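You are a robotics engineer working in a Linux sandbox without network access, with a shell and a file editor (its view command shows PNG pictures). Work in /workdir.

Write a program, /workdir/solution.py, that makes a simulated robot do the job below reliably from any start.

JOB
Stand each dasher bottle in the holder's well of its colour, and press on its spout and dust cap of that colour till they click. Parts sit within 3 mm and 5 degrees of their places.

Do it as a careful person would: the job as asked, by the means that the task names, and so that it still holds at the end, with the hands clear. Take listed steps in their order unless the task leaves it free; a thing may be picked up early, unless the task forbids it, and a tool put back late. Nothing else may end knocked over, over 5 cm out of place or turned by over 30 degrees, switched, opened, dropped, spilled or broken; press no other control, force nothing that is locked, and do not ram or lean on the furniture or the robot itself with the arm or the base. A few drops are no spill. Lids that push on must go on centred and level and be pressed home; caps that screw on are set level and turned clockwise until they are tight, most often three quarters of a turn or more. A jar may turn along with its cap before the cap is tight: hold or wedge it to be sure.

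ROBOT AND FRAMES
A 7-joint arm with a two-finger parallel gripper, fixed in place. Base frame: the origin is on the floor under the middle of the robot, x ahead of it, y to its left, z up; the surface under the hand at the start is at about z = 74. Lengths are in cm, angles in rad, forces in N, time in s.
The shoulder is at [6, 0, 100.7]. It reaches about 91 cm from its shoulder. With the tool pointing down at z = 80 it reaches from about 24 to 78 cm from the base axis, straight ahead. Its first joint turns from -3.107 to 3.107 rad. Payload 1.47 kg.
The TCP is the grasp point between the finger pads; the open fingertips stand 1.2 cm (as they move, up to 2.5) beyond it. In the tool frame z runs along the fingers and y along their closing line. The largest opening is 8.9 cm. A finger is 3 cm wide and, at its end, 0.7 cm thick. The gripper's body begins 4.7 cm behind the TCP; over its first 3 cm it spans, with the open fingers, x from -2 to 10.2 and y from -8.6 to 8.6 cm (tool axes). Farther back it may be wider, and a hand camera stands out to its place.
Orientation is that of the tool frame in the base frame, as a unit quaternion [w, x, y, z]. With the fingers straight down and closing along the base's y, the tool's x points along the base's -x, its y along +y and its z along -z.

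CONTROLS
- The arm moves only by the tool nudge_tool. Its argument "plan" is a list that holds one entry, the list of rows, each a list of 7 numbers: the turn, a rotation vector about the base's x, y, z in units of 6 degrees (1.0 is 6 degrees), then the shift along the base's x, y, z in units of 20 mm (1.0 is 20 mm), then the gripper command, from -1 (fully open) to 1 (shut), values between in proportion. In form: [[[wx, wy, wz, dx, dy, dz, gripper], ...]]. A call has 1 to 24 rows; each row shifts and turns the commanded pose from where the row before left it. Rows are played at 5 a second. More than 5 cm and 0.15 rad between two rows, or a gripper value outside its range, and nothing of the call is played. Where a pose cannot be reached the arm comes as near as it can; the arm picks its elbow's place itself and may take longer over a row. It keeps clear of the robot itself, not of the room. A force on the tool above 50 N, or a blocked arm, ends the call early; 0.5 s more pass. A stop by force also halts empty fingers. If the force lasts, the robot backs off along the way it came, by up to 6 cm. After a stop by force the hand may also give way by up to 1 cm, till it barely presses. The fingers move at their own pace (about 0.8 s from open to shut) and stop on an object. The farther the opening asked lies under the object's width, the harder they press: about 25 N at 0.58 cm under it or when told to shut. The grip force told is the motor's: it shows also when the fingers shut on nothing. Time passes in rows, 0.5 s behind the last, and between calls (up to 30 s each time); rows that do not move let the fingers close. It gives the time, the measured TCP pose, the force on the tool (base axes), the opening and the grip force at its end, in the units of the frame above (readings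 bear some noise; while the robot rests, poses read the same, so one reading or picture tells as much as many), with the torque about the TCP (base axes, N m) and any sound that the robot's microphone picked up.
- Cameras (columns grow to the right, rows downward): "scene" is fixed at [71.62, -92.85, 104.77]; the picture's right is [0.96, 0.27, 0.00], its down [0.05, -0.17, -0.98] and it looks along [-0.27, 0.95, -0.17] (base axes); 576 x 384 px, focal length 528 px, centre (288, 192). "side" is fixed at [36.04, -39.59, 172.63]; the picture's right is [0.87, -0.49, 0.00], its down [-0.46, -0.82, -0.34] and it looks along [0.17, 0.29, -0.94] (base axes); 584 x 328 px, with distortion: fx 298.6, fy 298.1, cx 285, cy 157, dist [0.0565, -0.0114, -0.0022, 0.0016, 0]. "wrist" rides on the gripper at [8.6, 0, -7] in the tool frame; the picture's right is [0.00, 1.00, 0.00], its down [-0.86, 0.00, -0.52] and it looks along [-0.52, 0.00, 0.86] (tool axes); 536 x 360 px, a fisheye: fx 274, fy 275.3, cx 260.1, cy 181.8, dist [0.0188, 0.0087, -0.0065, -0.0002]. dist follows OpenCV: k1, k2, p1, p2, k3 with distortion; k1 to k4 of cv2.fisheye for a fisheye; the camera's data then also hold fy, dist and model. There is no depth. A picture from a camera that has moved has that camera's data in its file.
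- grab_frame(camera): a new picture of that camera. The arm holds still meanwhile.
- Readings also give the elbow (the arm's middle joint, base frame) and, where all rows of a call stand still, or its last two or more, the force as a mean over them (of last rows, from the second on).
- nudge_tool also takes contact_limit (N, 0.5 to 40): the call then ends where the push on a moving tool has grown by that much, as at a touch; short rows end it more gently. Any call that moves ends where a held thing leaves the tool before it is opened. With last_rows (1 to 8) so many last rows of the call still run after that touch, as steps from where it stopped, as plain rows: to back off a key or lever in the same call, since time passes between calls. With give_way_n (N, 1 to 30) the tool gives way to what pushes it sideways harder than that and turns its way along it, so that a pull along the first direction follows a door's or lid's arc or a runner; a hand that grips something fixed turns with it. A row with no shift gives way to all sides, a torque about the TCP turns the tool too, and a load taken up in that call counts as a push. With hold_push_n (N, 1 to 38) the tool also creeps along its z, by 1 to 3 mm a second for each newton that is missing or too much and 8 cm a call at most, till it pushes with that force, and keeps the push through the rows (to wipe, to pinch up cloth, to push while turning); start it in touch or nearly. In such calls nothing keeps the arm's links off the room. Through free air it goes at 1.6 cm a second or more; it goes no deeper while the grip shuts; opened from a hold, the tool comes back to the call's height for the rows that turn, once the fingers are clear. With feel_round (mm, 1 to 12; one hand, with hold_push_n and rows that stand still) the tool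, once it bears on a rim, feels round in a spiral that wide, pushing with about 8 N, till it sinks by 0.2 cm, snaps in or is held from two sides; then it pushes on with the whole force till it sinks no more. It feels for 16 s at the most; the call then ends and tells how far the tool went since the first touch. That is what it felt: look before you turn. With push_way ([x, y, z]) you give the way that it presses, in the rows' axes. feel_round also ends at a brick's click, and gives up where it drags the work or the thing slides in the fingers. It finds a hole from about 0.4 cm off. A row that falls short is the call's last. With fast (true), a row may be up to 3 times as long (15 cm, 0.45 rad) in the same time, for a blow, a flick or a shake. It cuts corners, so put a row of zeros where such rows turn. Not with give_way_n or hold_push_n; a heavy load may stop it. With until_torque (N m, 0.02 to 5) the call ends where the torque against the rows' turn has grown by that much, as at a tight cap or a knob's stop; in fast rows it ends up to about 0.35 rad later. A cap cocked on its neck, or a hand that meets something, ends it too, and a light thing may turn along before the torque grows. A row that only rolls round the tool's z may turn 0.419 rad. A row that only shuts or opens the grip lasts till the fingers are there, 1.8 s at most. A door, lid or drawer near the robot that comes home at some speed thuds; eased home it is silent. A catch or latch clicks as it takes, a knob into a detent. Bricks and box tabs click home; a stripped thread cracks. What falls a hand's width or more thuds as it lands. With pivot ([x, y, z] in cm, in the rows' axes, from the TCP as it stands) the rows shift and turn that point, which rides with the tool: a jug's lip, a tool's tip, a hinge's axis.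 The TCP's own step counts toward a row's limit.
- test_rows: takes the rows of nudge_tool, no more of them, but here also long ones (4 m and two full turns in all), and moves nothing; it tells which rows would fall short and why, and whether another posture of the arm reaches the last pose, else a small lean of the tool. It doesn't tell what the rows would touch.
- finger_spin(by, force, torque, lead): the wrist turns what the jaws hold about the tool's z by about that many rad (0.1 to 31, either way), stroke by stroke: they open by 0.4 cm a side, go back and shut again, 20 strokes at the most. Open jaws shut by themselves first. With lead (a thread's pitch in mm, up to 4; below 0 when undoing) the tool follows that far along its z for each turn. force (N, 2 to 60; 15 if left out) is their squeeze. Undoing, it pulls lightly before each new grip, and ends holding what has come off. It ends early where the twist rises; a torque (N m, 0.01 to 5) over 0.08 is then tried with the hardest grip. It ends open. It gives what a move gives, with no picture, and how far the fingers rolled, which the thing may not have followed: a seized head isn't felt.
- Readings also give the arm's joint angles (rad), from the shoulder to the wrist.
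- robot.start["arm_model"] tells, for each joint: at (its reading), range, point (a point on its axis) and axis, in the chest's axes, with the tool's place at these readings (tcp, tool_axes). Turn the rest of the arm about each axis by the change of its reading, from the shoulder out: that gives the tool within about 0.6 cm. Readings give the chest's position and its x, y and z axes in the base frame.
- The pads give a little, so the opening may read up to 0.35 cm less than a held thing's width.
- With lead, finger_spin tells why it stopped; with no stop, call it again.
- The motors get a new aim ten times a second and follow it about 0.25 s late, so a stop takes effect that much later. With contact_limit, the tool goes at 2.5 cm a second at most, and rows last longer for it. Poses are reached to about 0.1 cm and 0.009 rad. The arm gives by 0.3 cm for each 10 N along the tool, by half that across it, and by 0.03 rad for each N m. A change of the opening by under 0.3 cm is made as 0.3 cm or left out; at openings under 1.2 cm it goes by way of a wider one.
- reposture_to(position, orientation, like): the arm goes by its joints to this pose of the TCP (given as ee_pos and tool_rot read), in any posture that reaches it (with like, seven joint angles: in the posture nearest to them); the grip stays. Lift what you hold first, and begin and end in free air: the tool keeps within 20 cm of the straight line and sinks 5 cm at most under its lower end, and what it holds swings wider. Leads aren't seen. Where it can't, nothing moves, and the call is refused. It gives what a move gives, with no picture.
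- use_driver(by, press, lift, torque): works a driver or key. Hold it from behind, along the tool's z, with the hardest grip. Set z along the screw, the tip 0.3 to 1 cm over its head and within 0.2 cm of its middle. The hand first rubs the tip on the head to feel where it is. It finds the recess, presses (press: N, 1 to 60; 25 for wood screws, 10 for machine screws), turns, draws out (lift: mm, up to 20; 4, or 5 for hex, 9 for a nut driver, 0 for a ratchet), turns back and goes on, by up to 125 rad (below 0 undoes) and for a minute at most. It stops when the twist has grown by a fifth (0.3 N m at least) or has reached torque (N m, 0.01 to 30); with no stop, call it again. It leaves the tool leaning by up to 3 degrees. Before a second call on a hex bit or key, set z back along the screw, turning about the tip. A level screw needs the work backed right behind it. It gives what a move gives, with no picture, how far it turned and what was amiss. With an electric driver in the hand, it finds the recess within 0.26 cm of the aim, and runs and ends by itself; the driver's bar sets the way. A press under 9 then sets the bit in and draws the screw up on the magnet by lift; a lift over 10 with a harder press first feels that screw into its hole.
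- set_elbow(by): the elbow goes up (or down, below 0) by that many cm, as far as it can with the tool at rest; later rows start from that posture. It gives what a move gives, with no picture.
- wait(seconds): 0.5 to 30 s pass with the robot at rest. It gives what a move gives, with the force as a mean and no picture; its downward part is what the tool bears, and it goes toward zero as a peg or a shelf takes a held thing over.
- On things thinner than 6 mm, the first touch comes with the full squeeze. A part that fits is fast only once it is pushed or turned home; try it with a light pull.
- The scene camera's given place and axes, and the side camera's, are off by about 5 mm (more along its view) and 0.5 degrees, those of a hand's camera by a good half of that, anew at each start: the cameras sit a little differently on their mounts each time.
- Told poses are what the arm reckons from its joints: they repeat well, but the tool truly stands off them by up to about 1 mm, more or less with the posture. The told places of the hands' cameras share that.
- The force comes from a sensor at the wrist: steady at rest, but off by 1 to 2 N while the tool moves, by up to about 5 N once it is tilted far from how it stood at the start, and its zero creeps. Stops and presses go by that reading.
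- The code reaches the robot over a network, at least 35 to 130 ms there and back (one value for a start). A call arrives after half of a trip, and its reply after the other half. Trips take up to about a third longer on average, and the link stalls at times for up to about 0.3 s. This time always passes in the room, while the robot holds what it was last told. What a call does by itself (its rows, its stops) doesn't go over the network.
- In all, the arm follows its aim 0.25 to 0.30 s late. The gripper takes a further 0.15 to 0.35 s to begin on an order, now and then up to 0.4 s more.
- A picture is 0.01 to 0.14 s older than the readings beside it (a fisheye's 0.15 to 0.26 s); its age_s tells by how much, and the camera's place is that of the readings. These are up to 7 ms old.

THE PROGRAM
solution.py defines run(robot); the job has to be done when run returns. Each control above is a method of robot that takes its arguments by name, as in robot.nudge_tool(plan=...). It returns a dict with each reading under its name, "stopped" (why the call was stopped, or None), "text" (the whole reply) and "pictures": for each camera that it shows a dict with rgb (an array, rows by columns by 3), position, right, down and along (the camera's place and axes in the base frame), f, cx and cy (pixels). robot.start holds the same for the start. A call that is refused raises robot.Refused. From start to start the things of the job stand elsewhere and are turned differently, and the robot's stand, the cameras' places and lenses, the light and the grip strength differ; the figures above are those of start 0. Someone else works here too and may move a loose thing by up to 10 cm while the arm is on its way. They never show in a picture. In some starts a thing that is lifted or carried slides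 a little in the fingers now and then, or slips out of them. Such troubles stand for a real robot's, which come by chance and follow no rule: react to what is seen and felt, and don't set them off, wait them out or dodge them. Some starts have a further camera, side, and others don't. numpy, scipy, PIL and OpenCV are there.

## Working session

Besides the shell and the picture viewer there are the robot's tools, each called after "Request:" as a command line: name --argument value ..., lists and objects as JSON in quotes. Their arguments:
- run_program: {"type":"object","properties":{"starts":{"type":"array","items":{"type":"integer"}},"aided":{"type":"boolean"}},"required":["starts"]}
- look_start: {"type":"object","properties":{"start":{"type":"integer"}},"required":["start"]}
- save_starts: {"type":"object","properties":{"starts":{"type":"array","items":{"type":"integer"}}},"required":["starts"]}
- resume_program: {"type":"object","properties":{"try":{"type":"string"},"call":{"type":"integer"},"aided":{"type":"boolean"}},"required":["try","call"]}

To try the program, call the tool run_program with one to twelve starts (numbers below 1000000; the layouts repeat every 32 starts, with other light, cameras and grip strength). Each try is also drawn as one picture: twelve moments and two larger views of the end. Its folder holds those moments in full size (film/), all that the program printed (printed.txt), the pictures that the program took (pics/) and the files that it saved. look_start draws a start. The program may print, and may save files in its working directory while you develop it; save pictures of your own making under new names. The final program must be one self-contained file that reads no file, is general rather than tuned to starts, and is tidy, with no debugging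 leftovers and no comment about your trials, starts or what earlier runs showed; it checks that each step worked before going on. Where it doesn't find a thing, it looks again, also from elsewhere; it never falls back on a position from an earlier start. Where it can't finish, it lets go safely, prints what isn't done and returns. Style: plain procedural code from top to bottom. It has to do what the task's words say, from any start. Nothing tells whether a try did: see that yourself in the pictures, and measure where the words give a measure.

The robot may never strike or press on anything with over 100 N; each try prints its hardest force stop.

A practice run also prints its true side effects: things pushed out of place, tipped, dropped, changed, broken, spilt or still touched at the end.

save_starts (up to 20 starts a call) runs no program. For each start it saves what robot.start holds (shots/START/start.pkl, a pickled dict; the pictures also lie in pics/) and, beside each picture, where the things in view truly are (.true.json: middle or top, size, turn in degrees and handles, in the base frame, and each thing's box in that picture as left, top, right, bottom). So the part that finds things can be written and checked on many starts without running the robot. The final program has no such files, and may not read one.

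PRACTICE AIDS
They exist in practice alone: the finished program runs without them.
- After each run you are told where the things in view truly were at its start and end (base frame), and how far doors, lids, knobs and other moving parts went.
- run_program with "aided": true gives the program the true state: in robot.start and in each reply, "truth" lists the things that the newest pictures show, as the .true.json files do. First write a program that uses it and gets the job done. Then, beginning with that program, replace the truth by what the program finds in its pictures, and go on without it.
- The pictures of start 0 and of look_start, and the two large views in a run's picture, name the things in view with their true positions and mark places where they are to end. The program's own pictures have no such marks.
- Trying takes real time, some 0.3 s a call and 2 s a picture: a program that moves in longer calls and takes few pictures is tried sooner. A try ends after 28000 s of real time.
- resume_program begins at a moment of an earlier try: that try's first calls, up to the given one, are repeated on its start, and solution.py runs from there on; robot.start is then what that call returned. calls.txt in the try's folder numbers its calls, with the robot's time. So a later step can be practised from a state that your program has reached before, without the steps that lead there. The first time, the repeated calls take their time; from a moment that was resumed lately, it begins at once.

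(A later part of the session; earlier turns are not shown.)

```bash
cd /workdir && ls && wc -l src/* && cat src/p1.py
```

```text
a1.py
a2.py
a3.py
a4.py
a5.py
all2.sh
b1.py
b2.py
b3.py
b4.py
ba0.py
build.py
cam0.py
d.py
e1.py
e2.py
e3.py
e4.py
k0.py
lg.sh
lib0.py
mkx2.py
mont.py
pics
runs
shots
show.sh
solution.py
src
src_v1
start0
tr.py
up.py
v
vis1.py
   58 src/dev.py
  241 src/p1.py
  121 src/p2.py
  240 src/p3.py
  195 src/p4.py
  156 src/p5.py
  243 src/p6.py
   21 src/x1.py
   26 src/x2.py
 1301 total
"""Stands five dasher bottles in their wells and presses on their spouts and dust caps.

Lengths are in cm, in the base frame. A thing is a body of revolution, placed by the middle of its lower end
(base) and its axis. A pose is a pair of the TCP's position and the tool's rotation matrix.
"""
from functools import lru_cache
from itertools import product
from types import SimpleNamespace

import cv2
import numpy as np
from scipy.optimize import least_squares
from scipy.spatial.transform import Rotation

UP = np.array([0.0, 0.0, 1.0])
TABLE = 74.0
COLOURS = ["red", "yellow", "green", "blue", "purple"]

# Sections of each kind of thing: lower and upper height, lower and upper radius, and what it is made of.
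PLASTIC, GLASS, RUBBER, STEEL = range(4)
SECTIONS = {
    "bottle": [(0, 7.0, 2.2, 2.2, GLASS), (7.0, 8.6, 2.2, 1.17, GLASS), (8.6, 10.5, 1.17, 1.17, GLASS)],
    "spout": [(1.6, 3.0, 1.3, 1.3, PLASTIC), (0, 1.6, 0.78, 0.8, RUBBER), (3.0, 6.1, 0.36, 0.17, STEEL)],
    "dust cap": [(0, 3.6, 0.95, 0.68, PLASTIC)],
}
LENGTH = {"bottle": 10.5, "spout": 6.1, "dust cap": 3.6}
MIDDLE = {"bottle": 3.5, "spout": 2.3, "dust cap": 1.8}
LYING_HEIGHT = {"bottle": 2.2, "spout": 1.3, "dust cap": 0.82}
LYING_DIP = {"bottle": 0.0, "spout": 0.0, "dust cap": 0.072}
SEAT_HEIGHT = {"spout": 8.9, "dust cap": 3.0}
RIM_HEIGHT = {"bottle": 2.6, "spout": 1.6, "dust cap": 2.9}
ENTERED_HEIGHT = {"bottle": 1.3, "spout": 1.05, "dust cap": 1.7}
LEAST_MATCH = {"bottle": 0.22, "spout": 0.36, "dust cap": 0.42}

# Grips across a thing: the angle of the fingers from its axis, the height of the fingertips on it and its width there.
GRIPS = {
    "bottle": [(0, 8.65, 2.3), (15, 8.75, 2.3), (30, 8.9, 2.3), (60, 4.7, 4.4)],
    "spout": [(0, 1.75, 2.6), (15, 2.1, 2.6), (30, 1.9, 2.6), (50, 2.3, 2.6), (60, 2.4, 2.6), (75, 2.5, 2.6), (90, 2.3, 2.6),
              (105, 2.3, 2.6), (120, 2.3, 2.6), (130, 2.3, 2.6), (0, 3.4, 0.65), (15, 3.6, 0.65), (30, 3.9, 0.65)],
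    "dust cap": [(0, 0.7, 1.75), (15, 0.9, 1.75), (30, 1.1, 1.7), (50, 1.45, 1.6), (60, 1.55, 1.6), (75, 1.7, 1.7),
                 (90, 1.8, 1.8), (105, 1.9, 1.8), (120, 2.1, 1.8), (130, 2.2, 1.8)],
}
# Places along a lying thing at which it can be pinched when there is little room, and its width there.
PINCHES = {"bottle": [(3.5, 4.4), (9.5, 2.3)], "spout": [(2.3, 2.6), (0.9, 1.6), (3.9, 0.6)], "dust cap": [(0.6, 1.8), (3.0, 1.55)]}
GRIP_DEPTH = {"bottle": 1.2, "spout": 1.1, "dust cap": 0.62}
DIRECT_COST = 4.5

WELL_PITCH = 6.8
WELL_FLOOR = 1.0
RING_RADII = (2.47, 3.11)
HOLDER_HALF = np.array([17.0, 3.75, 1.8])
BLOCK_HALF = np.array([12.0, 2.25, 1.3])
BOARD_LEAN = np.radians(27)

SHOULDER = np.array([6.0, 0.0, 100.7])
UPPER_ARM = np.array([5.25, 0.0, 29.3])
FOREARM = np.array([-7.75, 0.0, 34.25])
HAND = np.array([-7.6, 0.0, 24.69])
FLANGE = np.diag([-1.0, -1.0, 1.0])
JOINT_LOW = np.array([-2.9, -1.2, -1.6, 0.55, -1.8, -1.4, -2.9])
JOINT_HIGH = np.array([2.9, 1.9, 1.6, 2.9, 1.8, 2.7, 2.9])
CAMERA = np.array([8.6, 0.0, -7.0])
VIEW_TILT = np.radians(23)
FULL_OPENING = 8.88

# Boxes round the gripper's body, its side box, the wrist, the camera and its strut: x, y and z ranges in the tool frame.
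HAND_BOXES = [(-2.2, 2.2, -5, 5, -7.5, -4.6), (-3.6, 3.6, -5.2, 5.2, -17, -7.5), (-5.6, -3.3, -2.5, 2.5, -11.7, -8.1),
              (-3.8, 3.8, -3.8, 3.8, -24, -17), (7.6, 10.5, -1.4, 1.4, -9.7, -6.6), (3.5, 8, -1, 1, -12.5, -9)]


# ---------------------------------------------------------------- geometry

def norm(v):
    return np.linalg.norm(v, axis=-1)


def unit(v):
    return v / (norm(v)[..., None] + 1e-12)


def ramp(x, zero, one):
    return np.clip((x - zero) / (one - zero), 0, 1)


def wrap(angle):
    return (angle + np.pi) % (2 * np.pi) - np.pi


def bearing(v):
    return np.arctan2(v[1], v[0])


def rot_z(angle):
    c, s, o = np.cos(angle), np.sin(angle), np.zeros_like(angle)
    return np.stack([c, -s, o, s, c, o, o, o, o + 1], -1).reshape(np.shape(angle) + (3, 3))


def rot_y(angle):
    c, s, o = np.cos(angle), np.sin(angle), np.zeros_like(angle)
    return np.stack([c, o, s, o, o + 1, o, -s, o, c], -1).reshape(np.shape(angle) + (3, 3))


def rot_about(vector):
    return Rotation.from_rotvec(vector).as_matrix()


def tool_frame(heading, tilt):
    """The tool with its camera on the side of `heading`, its fingers pointing `tilt` from straight down to that side."""
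    return rot_z(heading) @ rot_y(-tilt) @ np.diag([1.0, -1.0, -1.0])


def raised(pose, by):
    return pose[0] + by * UP, pose[1]


def middle(thing):
    return thing.base + MIDDLE[thing.kind] * thing.axis


def forward(q):
    """TCP, tool rotation, elbow and wrist for joint angles."""
    rot = rot_z(q[..., 0]) @ rot_y(q[..., 1]) @ rot_z(q[..., 2])
    elbow = SHOULDER + rot @ UPPER_ARM
    rot = rot @ rot_y(q[..., 3])
    wrist = elbow + rot @ FOREARM
    rot = rot @ rot_z(q[..., 4]) @ rot_y(q[..., 5])
    return wrist + rot @ HAND, rot @ rot_z(q[..., 6]) @ FLANGE, elbow, wrist


def strain(q):
    """How far postures are from an easy one: elbow up, wrist untwisted, arm neither folded nor stretched."""
    return (q[..., 2] ** 2 + 0.2 * q[..., 4] ** 2 + 0.02 * q[..., 6] ** 2 + 2 * ramp(q[..., 3], 2.55, 2.9)
            + ramp(q[..., 3], 0.9, 0.55) + ramp(q[..., 1], -0.6, -1.1) + 0.5 * ramp(abs(q[..., 6]), 2.5, 2.9))


def posture(pose, near=None):
    """The easiest joint angles for a pose (or those nearest to `near`), or None if it is out of reach."""
    q7 = np.linspace(-2.9, 2.9, 500)
    rot6 = pose[1] @ FLANGE @ rot_z(-q7)
    span = pose[0] - rot6 @ HAND - SHOULDER
    bend = (norm(span) ** 2 - UPPER_ARM @ UPPER_ARM - FOREARM @ FOREARM) / (2 * norm(UPPER_ARM) * norm(FOREARM))
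    q4 = np.arctan2(*UPPER_ARM[::2]) - np.arctan2(*FOREARM[::2]) + np.arccos(np.clip(bend, -1, 1))
    in_forearm = rot_y(-q4) @ UPPER_ARM + FOREARM
    in_hand = np.einsum("nji,nj->ni", rot6, span)
    sine = -in_hand[:, 1] / in_forearm[:, 0]
    twist = np.arcsin(np.clip(sine, -1, 1))
    found = []
    for q5 in (twist, wrap(np.pi - twist)):
        q6 = wrap(np.arctan2(in_forearm[:, 0] * np.cos(q5), in_forearm[:, 2]) - np.arctan2(in_hand[:, 0], in_hand[:, 2]))
        m = rot6 @ rot_y(-q6) @ rot_z(-q5) @ rot_y(-q4)
        for s in (1, -1):
            found.append(np.stack([np.arctan2(s * m[:, 1, 2], s * m[:, 0, 2]), s * np.arccos(np.clip(m[:, 2, 2], -1, 1)),
                                   np.arctan2(s * m[:, 2, 1], -s * m[:, 2, 0]), q4, q5, q6, q7], 1))
    q = np.concatenate(found)[np.tile((abs(bend) < 1) & (abs(sine) < 1), 4)]
    q = q[((q > JOINT_LOW) & (q < JOINT_HIGH)).all(1)]
    if len(q):
        return q[np.argmin(strain(q) if near is None else norm(q - near))]
    return None


def fingertip(opening):
    """How far the fingertips stand beyond the TCP."""
    return np.sqrt(30.25 - (opening / 2 - 0.9) ** 2) - 3


def box_surface(x0, x1, y0, y1, z0, z1):
    ticks = [np.linspace(a, b, int((b - a) / 2) + 2) for a, b in ((x0, x1), (y0, y1), (z0, z1))]
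    grid = np.stack(np.meshgrid(*ticks), -1).reshape(-1, 3)
    return grid[((grid == (x0, y0, z0)) | (grid == (x1, y1, z1))).any(1)]


@lru_cache(maxsize=64)
def hand_points(opening):
    """Points on the hand in the tool frame, and the gap that each is to keep."""
    profile = [(0, 0), (0.7, 0), (0.7, 1.0), (1.3, 1.3), (1.35, 2.5), (1.4, 3.7), (2.6, 4.8), (3.8, 5.9), (4.8, 7), (4.6, 8.5)]
    fingers = np.array([(x, side * (opening / 2 + out), fingertip(opening) - back)
                        for out, back in profile for x in np.linspace(-1.5, 1.5, 5) for side in (1, -1)])
    points = np.concatenate([fingers] + [box_surface(*box) for box in HAND_BOXES])
    return points, 0.1 + 0.7 * ramp(fingertip(opening) - points[:, 2], 2, 8)


def thing_points(kind, base, axis):
    """Points on the surface of a thing."""
    across = unit(np.cross(axis, [0.3, 0.9, 0.1]))
    rim = np.array([rot_about(axis * a) @ across for a in np.arange(8) * np.pi / 4])
    return np.concatenate([base + (h0 + t * (h1 - h0)) * axis + (r0 + t * (r1 - r0)) * rim
                           for h0, h1, r0, r1, _ in SECTIONS[kind] for t in (0, 0.5, 1)])


def box_distance(box, points):
    over = abs((points - box.centre) @ box.frame) - box.half
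    return norm(np.maximum(over, 0)) + np.minimum(over.max(-1), 0)


def thing_distance(thing, points):
    height = (points - thing.base) @ thing.axis
    radius = norm(points - thing.base - height[..., None] * thing.axis)
    gaps = []
    for h0, h1, r0, r1, _ in SECTIONS[thing.kind]:
        out, over = radius - np.interp(height, (h0, h1), (r0, r1)), abs(height - (h0 + h1) / 2) - (h1 - h0) / 2
        gaps.append(np.hypot(np.maximum(out, 0), np.maximum(over, 0)) + np.minimum(np.maximum(out, over), 0))
    return np.min(gaps, 0)


def distance(job, points, things):
    """Distance of points from the robot's column, the fittings on the table and the given things."""
    gaps = np.hypot(norm(points[..., :2] - SHOULDER[:2]), np.maximum(points[..., 2] - 106, 0)) - 9
    for box in job.fittings.values():
        gaps = np.minimum(gaps, box_distance(box, points))
    for thing in things:
        close = norm(points - middle(thing)) < np.minimum(gaps, 9) + 0.7 * LENGTH[thing.kind]
        if close.any():
            gaps[close] = np.minimum(gaps[close], thing_distance(thing, points[close]))
    return gaps


def located(job, but=None):
    return [t for t in job.things if t.base is not None and t is not but]


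def by_holder(job, along, behind, height):
    """The point that far along the row of wells, behind it and above the table."""
    return np.array([*job.place[:2], TABLE + height]) + rot_z(job.place[3]) @ [along, behind, 0]


def well_floor(job, colour):
    return by_holder(job, (COLOURS.index(colour) - 2) * WELL_PITCH, 0, WELL_FLOOR)


def arm_gap(job, q, things):
    """The least gap between the forearm or the wrist and the table, its fittings or the given things."""
    tcp, rot, elbow, wrist = forward(q)
    spots = np.concatenate([np.linspace(elbow, wrist, 7), [tcp - 25 * rot[..., 2]]])
    return min(spots[..., 2].min() - TABLE, distance(job, spots, things).min()) - 6.5


def edge_risk(job, points):
    """How much less than 20 cm of table there is round each point."""
    if job.table is None:
        return np.zeros(len(points))
    return np.array([max(0, 20 - cv2.pointPolygonTest(job.table, (float(x), float(y)), True)) for x, y, _ in points])
```

```bash
cd /workdir && cat src/p2.py src/p3.py
```

```text
# ---------------------------------------------------------------- motion

def note(job, reply):
    """Keeps the readings of a reply."""
    job.reading = reply
    job.pose = np.array(reply["ee_pos"], float), Rotation.from_quat(np.roll(reply["tool_rot"], -1)).as_matrix()
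    job.clicked |= any(word in str(reply.get("heard")) for word in ("snap", "click"))
    if job.held and reply["opening"] < 0.45 * job.hold.width:
        dbg('SLIPPED OUT', job.held.colour, job.held.kind)  #DBG
        job.held = None
    return reply


def move(job, *poses, step=3.0, **guard):
    """Moves the tool straight from pose to pose, `step` cm a row at most. Tells whether it went all the way."""
    rows = []
    for last, pose in zip((job.aim, *poses), poses):
        shift, turn = pose[0] - last[0], Rotation.from_matrix(pose[1] @ last[1].T).as_rotvec()
        count = int(max(1, np.ceil(norm(shift) / step), np.ceil(norm(turn) / 0.14)))
        rows += [[*(turn / count / np.radians(6)).tolist(), *(shift / count / 2).tolist(), job.grip]] * count
    for done in range(0, len(rows), 24):
        reply = note(job, job.robot.nudge_tool(plan=[rows[done:done + 24]], **guard))
        if reply["stopped"] or any(key.startswith("out of reach") for key in reply):
            job.aim = job.pose
            return False
    job.aim = poses[-1]
    return True


def set_opening(job, opening):
    job.grip = float(np.clip(1 - 2 * opening / FULL_OPENING, -1, 1))
    note(job, job.robot.nudge_tool(plan=[[[0.0] * 6 + [job.grip]]]))


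def swing_is_free(job, q0, q1):
    """Whether the empty hand and the arm stay clear as the joints turn from q0 to q1."""
    q = np.linspace(q0, q1, 30)
    tcp, rot, _, _ = forward(q)
    points = tcp[:, None] + hand_points(FULL_OPENING)[0][::2] @ rot.transpose(0, 2, 1)
    return (points[..., 2].min() > job.floor and arm_gap(job, q, located(job)) > 3
            and distance(job, points, located(job)).min() > 1.5)


def swing(job, pose):
    """Takes the empty hand to a pose in the easiest posture: straight up as far as needed, across by the joints, and down."""
    start, joints = job.aim, np.array(job.reading["joint angles"])
    for rise, drop in sorted(product((0, 3, 6, 9, 12, 16, 21, 27), repeat=2), key=lambda pair: sum(pair) + max(pair)):
        q0, q1 = posture(raised(start, rise), joints) if rise else joints, posture(raised(pose, drop))
        if q0 is None or q1 is None or not swing_is_free(job, q0, q1):
            continue
        dbg('travel', pose[0], 'rise', rise, 'drop', drop, q1)  #DBG
        if rise and not move(job, raised(start, rise)):
            return False
        try:
            note(job, job.robot.reposture_to(position=raised(pose, drop)[0].tolist(), like=q1.tolist(),
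                                             orientation=np.roll(Rotation.from_matrix(pose[1]).as_quat(), 1).tolist()))
        except job.robot.Refused:
            dbg('REFUSED', joints, '->', q1, level=0)  #DBG
            return False
        job.aim = job.pose if job.reading["stopped"] else raised(pose, drop)
        return not job.reading["stopped"] and (not drop or move(job, pose, step=2))
    return False


def clear_heights(job, cloud, floor):
    """By how much each set of points has to be raised to pass over the floor and everything on the table."""
    lifts = np.maximum(0, floor - cloud[..., 2].min(1))
    low = np.arange(len(cloud))
    while len(low) and lifts.max() < 35:
        low = low[distance(job, cloud[low] + lifts[low, None, None] * UP, located(job)).min(1) < 1.8]
        lifts[low] += 1
    return lifts


def arm_follows(job, joints, poses):
    for pose in poses[1::2]:
        before, joints = joints, posture(pose, joints)
        if joints is None or norm(joints - before) > 1 or arm_gap(job, joints, located(job)) < 1.5:
            return False
    return True


def route(job, start, joints, pose):
    """Poses from `start` to `pose`, or above it, that take hand and load no higher than they must go; None if there are none."""
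    goal = posture(pose)
    if goal is None:
        return None
    count = int(max(norm(pose[0] - start[0]) / 1.5, abs(goal - joints).max() / 0.11)) + 3
    t = np.linspace(0, 1, count)
    rots = forward(np.linspace(joints, goal, count))[1]
    points, floor = hand_points(job.hold.width if job.held else FULL_OPENING)[0][::2], job.floor
    if job.held:
        points = np.concatenate([points, thing_points(job.held.kind, job.hold.base, job.hold.axis)])
        floor = TABLE + 4.5 if len(located(job)) == len(job.things) - 1 else floor
        axes = rots @ job.hold.axis
        if min(axes[0, 2], axes[-1, 2]) > 0.99:
            rots = rot_about(np.cross(axes, UP)) @ rots
    rots[0], rots[-1] = start[1], pose[1]
    sideways = unit(np.cross(UP, pose[0] - start[0]))
    routes = []
    for bulge in (0, 5, -5, 10, -10):
        line = np.linspace(start[0], pose[0], count) + bulge * np.sin(np.pi * t)[:, None] * sideways
        line[1:-1, 2] = min(start[0][2], pose[0][2])
        heights = line[:, 2] + clear_heights(job, line[:, None] + points @ rots.transpose(0, 2, 1), floor)
        heights = (heights - 1.5 * np.maximum(abs(t - t[:, None]) * (count - 1) - 1, 0)).max(1)
        line[:, 2] = np.minimum(np.maximum.accumulate(heights), np.maximum.accumulate(heights[::-1])[::-1])
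        routes.append((line[:, 2].mean() + 0.1 * abs(bulge) + 0.4 * edge_risk(job, line).mean(), list(zip(line, rots))))
    return next((poses for _, poses in sorted(routes, key=lambda r: r[0]) if arm_follows(job, joints, poses)), None)


def travel(job, pose):
    """Goes to a pose: the empty hand by the joints if it can, a load along a low route."""
    if not job.held and swing(job, pose):
        return True
    poses = route(job, job.aim, np.array(job.reading["joint angles"]), pose)
    dbg('route', pose[0], 'NO ROUTE' if poses is None else (len(poses), np.array([p[0][2] for p in poses[::4]]).round()), level=int(poses is not None))  #DBG
    if poses is None or not move(job, *poses, step=2.2):
        return False
    return poses[-1][0][2] < pose[0][2] + 0.1 or move(job, pose, step=0.5, contact_limit=5)


# ---------------------------------------------------------------- pictures

def colour_maps(rgb):
    """How much each pixel has of each of the five colours, and how dark it is, how like wood and how much of an edge."""
    image = cv2.GaussianBlur(rgb.astype(np.float32) / 255, (0, 0), 0.7)
    hue, sat, val = cv2.split(cv2.cvtColor(image, cv2.COLOR_RGB2HSV))
    wood = (hue > 18) & (hue < 48) & (sat > 0.22) & (sat < 0.65) & (val > 0.3)
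    wood_hue, wood_sat = (np.median(hue[wood]), np.median(sat[wood])) if wood.sum() > 2000 else (32, 0.42)
    red = (hue + 180) % 360 - 180
    yellow = np.minimum(hue - wood_hue, 20) / 12 + (sat - wood_sat - 0.13) / 0.3
    maps = [ramp(red, 0.65 * wood_hue, 0.25 * wood_hue) * ramp(red, -30, -18) * ramp(sat, 0.2, 0.4),
            ramp(yellow, 0.45, 1.15) * ramp(hue, 85, 70) * ramp(hue - wood_hue, -4, 0) * ramp(sat, 0.15, 0.3),
            ramp(hue, 65, 100) * ramp(hue, 175, 160) * ramp(sat, 0.12, 0.3),
            ramp(hue, 185, 200) * ramp(hue, 250, 238) * ramp(sat, 0.15, 0.35),
            ramp(hue, 245, 260) * ramp(hue, 340, 320) * ramp(sat, 0.17, 0.35)]
    maps = {name: np.float32(m * ramp(sat * val, 0.03, 0.07)) for name, m in zip(COLOURS, maps)}
    maps["dark"] = -np.log(image + np.float32(0.08)).mean(2)
    maps["wood"] = np.float32(ramp(abs(hue - wood_hue), 14, 8) * ramp(sat / wood_sat, 0.5, 0.75) * ramp(val, 0.1, 0.2))
    maps["edge"] = np.minimum(np.hypot(*np.gradient(np.log(image + np.float32(0.08)), axis=(0, 1))).max(2) * 8, 1)
    return maps


def aim_camera(pic, correction):
    pic.position = pic.told[0] + pic.told[1] @ correction[:3]
    pic.axes = pic.told[1] @ rot_about(correction[3:])


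def project(pic, points):
    d = (points - pic.position) @ pic.axes
    off = np.hypot(d[..., 0], d[..., 1]) + 1e-9
    angle = np.minimum(np.arctan2(off, d[..., 2]), 1.5)
    a2, k = angle * angle, pic.dist
    return pic.centre + pic.focal * d[..., :2] * (angle * (1 + a2 * (k[0] + a2 * (k[1] + a2 * (k[2] + a2 * k[3])))) / off)[..., None]


def sample(image, pixels):
    return cv2.remap(image, np.float32(pixels), None, cv2.INTER_LINEAR)


def paint(image, pic, points, value, grow=1):
    """Fills the outline of a convex body."""
    hull = cv2.convexHull(np.int32(np.round(project(pic, points))))
    cv2.fillConvexPoly(image, hull, value)
    cv2.polylines(image, [hull], True, value, grow)


def mount(pic, correction):
    """Sets a picture's camera place (the told one, corrected in the camera's axes) and masks the fingers in it."""
    aim_camera(pic, correction)
    pic.free = np.pad(np.ones(np.array(pic.rgb.shape[:2]) - 8, np.float32), 4)
    tip = fingertip(pic.opening)
    for side, (thickness, near, far) in product((1, -1), ((1.3, 0, 3.8), (3.5, 3, 7))):
        inner, outer = sorted(side * (pic.opening / 2 + np.array([0.1, thickness])))
        paint(pic.free, pic, pic.pose[0] + box_surface(-1.55, 1.55, inner, outer, tip - far, tip - near) @ pic.pose[1].T, 0)


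def unpack(frame, pose, opening, correction):
    axes = Rotation.from_matrix(np.stack([frame["right"], frame["down"], frame["along"]], 1)).as_matrix()
    pic = SimpleNamespace(told=(np.array(frame["position"]), axes), pose=pose, opening=opening, dist=frame["dist"],
                          centre=np.array([frame["cx"], frame["cy"]]), focal=np.array([frame["f"], frame["fy"]]),
                          rgb=frame["rgb"], maps=colour_maps(frame["rgb"]))
    mount(pic, correction)
    return pic


def take_picture(job):
    note(job, job.robot.wait(seconds=0.6))
    frame = job.robot.grab_frame(camera="wrist")["pictures"]["wrist"]
    return unpack(frame, job.pose, job.reading["opening"], job.correction)


def view_pose(eye, target, heading):
    """The pose that puts the camera at `eye`, with `target` in the part of the picture that the fingers leave free."""
    sight = unit(target - eye)
    turn = np.cross(-UP, sight)
    rot = rot_about(unit(turn) * np.arccos(-sight[2])) @ tool_frame(heading, VIEW_TILT)
    return eye - rot @ CAMERA, rot


def look_from(job, eye, target, turn=0.0):
    """A picture of `target` from `eye`, or from as near to it as the arm gets; None if it gets to no such place."""
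    inward = unit((SHOULDER - eye) * [1, 1, 0])
    for back, share in ((0, 1), (0, 0.5), (0, 0), (5, 0), (-5, 0), (10, 0), (-10, 0), (16, 0), (24, 0)):
        pose = view_pose(eye + back * inward, target, bearing(-inward) + share * turn)
        q = posture(pose)
        if q is None or strain(q) > 1.5:
            continue
        points = pose[0] + hand_points(FULL_OPENING)[0] @ pose[1].T
        if distance(job, points, located(job)).min() > 2.5 and travel(job, pose):
            if job.grip > -1:
                set_opening(job, FULL_OPENING)
            return take_picture(job)
    return None


def plan_grid(origin, frame, half, step):
    """Points of a level grid round `origin`, with columns along the frame's x and rows along its y."""
    x, y = np.meshgrid(*[np.arange(-h, h + step / 2, step) for h in half])
    return origin + np.stack([x, y, 0 * x], -1) @ frame.T


def plan_view(views, name, grid):
    """The mean over the views (pictures with their masks) of one map, as it falls on a grid of points."""
    total, weight = 0, 0.3
    for pic, mask in views:
        pixels = project(pic, grid)
        seen = sample(mask, pixels)
        total, weight = total + seen * sample(pic.maps[name], pixels), weight + seen
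    return total / weight


def edge_offsets(image, pixels, normals, reach):
    """How far along each normal the nearest strong fall of the image lies, and how large that fall is."""
    t = np.arange(-reach - 1.5, reach + 1.6, 0.5)
    values = sample(image, pixels[:, None] + normals[:, None] * t[:, None])
    falls, t = values[:, :-4] - values[:, 4:], t[2:-2]
    best = (falls * np.exp(-0.5 * (t / (reach + 0.5)) ** 2)).argmax(1)
    size = falls[np.arange(len(best)), best]
    weights = np.clip(falls - 0.5 * size[:, None], 0, None) * (abs(t - t[best, None]) <= 2)
    return weights @ t / (weights.sum(1) + 1e-9), size


# ---------------------------------------------------------------- finding the holder, the block, the board and the table

def spot_row(pics, names, grid, radius, pitch):
    """How well five rings in a row show in the named maps, and the row's centre and heading."""
    step = norm(grid[0, 1] - grid[0, 0])
    off = abs(norm(plan_grid(np.zeros(3), np.eye(3), [step * np.ceil(radius / step + 4)] * 2, step)) - radius) / step
    kernel = np.float32((off < 1) / (off < 1).sum() - (abs(off - 3) < 1) / (abs(off - 3) < 1).sum())
    views = [(pic, pic.free) for pic in pics]
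    rings = {name: np.sqrt(np.clip(cv2.filter2D(plan_view(views, name, grid), -1, kernel), 0, 1)) for name in set(names)}
    best = (-1, None)
    for heading in np.radians(np.arange(0, 360, 1.0)):
        along = rot_z(heading)[:2, 0] * pitch / step
        total = sum(np.roll(rings[name], np.int32(np.round((2 - i) * along)), (1, 0)) for i, name in enumerate(names)) / 5
        if total.max() > best[0]:
            best = (total.max(), np.append(grid.reshape(-1, 3)[total.argmax()], heading))
    return best


def ring_points(place, grow=0.0):
    """Points on the inner and outer edges of the rings, and +1 for outer ones, -1 for inner ones."""
    well, outer, angle = [a.ravel() for a in np.meshgrid(np.arange(-2, 3), [0, 1], np.arange(32) * np.pi / 16)]
    radius = np.take(RING_RADII, outer) + grow
    local = np.stack([well * WELL_PITCH + radius * np.cos(angle), radius * np.sin(angle), 0 * angle], 1)
    return place[:3] + local @ rot_z(place[3]).T, 2 * outer - 1


def fit_rings(pics, place, correction):
    """Fits the holder's place (x, y, z, heading) and the camera's mount to the rings' edges in the pictures."""
    def misses(x, edges):
        for pic in pics:
            aim_camera(pic, x[4:])
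        points = ring_points(x[:4])[0]
        gaps = [((project(pic, points[ok]) - pixels) * normals).sum(1) for pic, (ok, pixels, normals) in zip(pics, edges)]
        return np.concatenate(gaps + [(x[2:3] - TABLE - 3.6) / 0.003, x[4:7] / 0.2, x[7:] / 0.005])

    x = np.concatenate([place, correction])
    for reach in (4, 3, 2, 1.5, 1.5):
        edges = []
        points, sides = ring_points(x[:4])
        for pic in pics:
            mount(pic, x[4:])
            pixels = project(pic, points)
            outward = project(pic, ring_points(x[:4], 0.1)[0]) - pixels
            normals = unit(outward) * sides[:, None]
            offsets, size = edge_offsets(cv2.GaussianBlur(np.float32(pic.rgb.max(2)), (0, 0), 0.6), pixels, normals, reach)
            ok = (size > 20) & (norm(outward) > 0.35) & (sample(pic.free, pixels[None])[0] > 0.99)
            edges.append((ok, (pixels + normals * offsets[:, None])[ok], normals[ok]))
        x = least_squares(misses, x, loss="cauchy", f_scale=0.5, x_scale="jac", args=(edges,)).x
    for pic in pics:
        mount(pic, x[4:])
    return x[:4], x[4:]


def standing_box(place, half):
    return SimpleNamespace(centre=np.array([place[0], place[1], TABLE + half[2]]), frame=rot_z(place[3]), half=half)


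def leaning_board(foot, heading):
    """The room that the leaflet's board takes, from a point on its foot line."""
    frame = rot_z(heading) @ rot_about([-BOARD_LEAN, 0, 0])
    return SimpleNamespace(centre=foot + frame @ [0, 15, 10], frame=frame, half=np.array([40, 15, 20.5]))


def find_holder(job):
    """Looks round from high up until the coloured rings show."""
    pics = []
    for heading in np.radians([0, 45, 22, -40, 85, -20, 65]):
        eye = rot_z(heading) @ [48, 0, TABLE + 52]
        pics += filter(None, [look_from(job, eye, eye - 52 * UP)])
        if len(pics) >= 2:
            grid = plan_grid(np.array([35, 10, TABLE + 2 * HOLDER_HALF[2]]), np.eye(3), (60, 80), 0.4)
            match, job.place = spot_row(pics, COLOURS, grid, np.mean(RING_RADII), WELL_PITCH)
            dbg('holder', match, job.place)  #DBG
            if match > 0.4:
                return True
    return False


def find_block(job, pics):
    grid = plan_grid(by_holder(job, 0, -4, 2 * BLOCK_HALF[2]), np.eye(3), (32, 32), 0.2)
    match, place = spot_row(pics, ["edge"] * 5, grid, 0.88, 4.8)
    dbg('block', match, place)  #DBG
    if match > 0.25:
        job.fittings["block"] = standing_box(place, BLOCK_HALF)


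def find_board(job, pics):
    """Finds the line behind the holder at which the wood ends."""
    best = -1
    for heading in job.place[3] + np.radians(np.arange(-8, 9)):
        grid = plan_grid(by_holder(job, 5, 26, 0), rot_z(heading), (13, 10), 0.25)
        wood = plan_view([(pic, pic.free) for pic in pics], "wood", grid).mean(1)
        falls = wood[:-4] - wood[4:]
        if falls.max() > best:
            best = falls.max()
            job.fittings["board"] = leaning_board(grid[falls.argmax() + 1].mean(0), heading)


def find_table(job, pics):
    """Finds the outline of the table round the holder, and spots that lie well inside it."""
    grid = plan_grid(by_holder(job, 4, 4, 0), rot_z(job.place[3]), (40, 36), 0.5)
    wood = np.uint8(plan_view([(pic, pic.free) for pic in pics], "wood", grid) > 0.6)
    wood = cv2.morphologyEx(wood, cv2.MORPH_OPEN, np.ones((7, 7)))
    wood[box_distance(job.fittings["holder"], grid) < 8] = 1
    job.table = cv2.convexHull(np.float32(grid[wood > 0][:, :2]))
    spots = grid[::5, ::5].reshape(-1, 3)
    job.spots = spots[edge_risk(job, spots) < 14]


def look_round(job, shift=0.0):
    """Pictures of the whole work place from five sides."""
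    pics = []
    for along, behind, height, turn in ((-13, -11, 40, 0.7), (-13, 8, 42, 0), (2, 0, 38, -1.2), (17, 8, 42, 0), (15, -11, 40, 0.8)):
        eye = by_holder(job, along + shift, behind + shift / 2, height)
        pics += filter(None, [look_from(job, eye, by_holder(job, along * 0.6 + shift, behind * 0.6, 0), turn)])
    return pics
```

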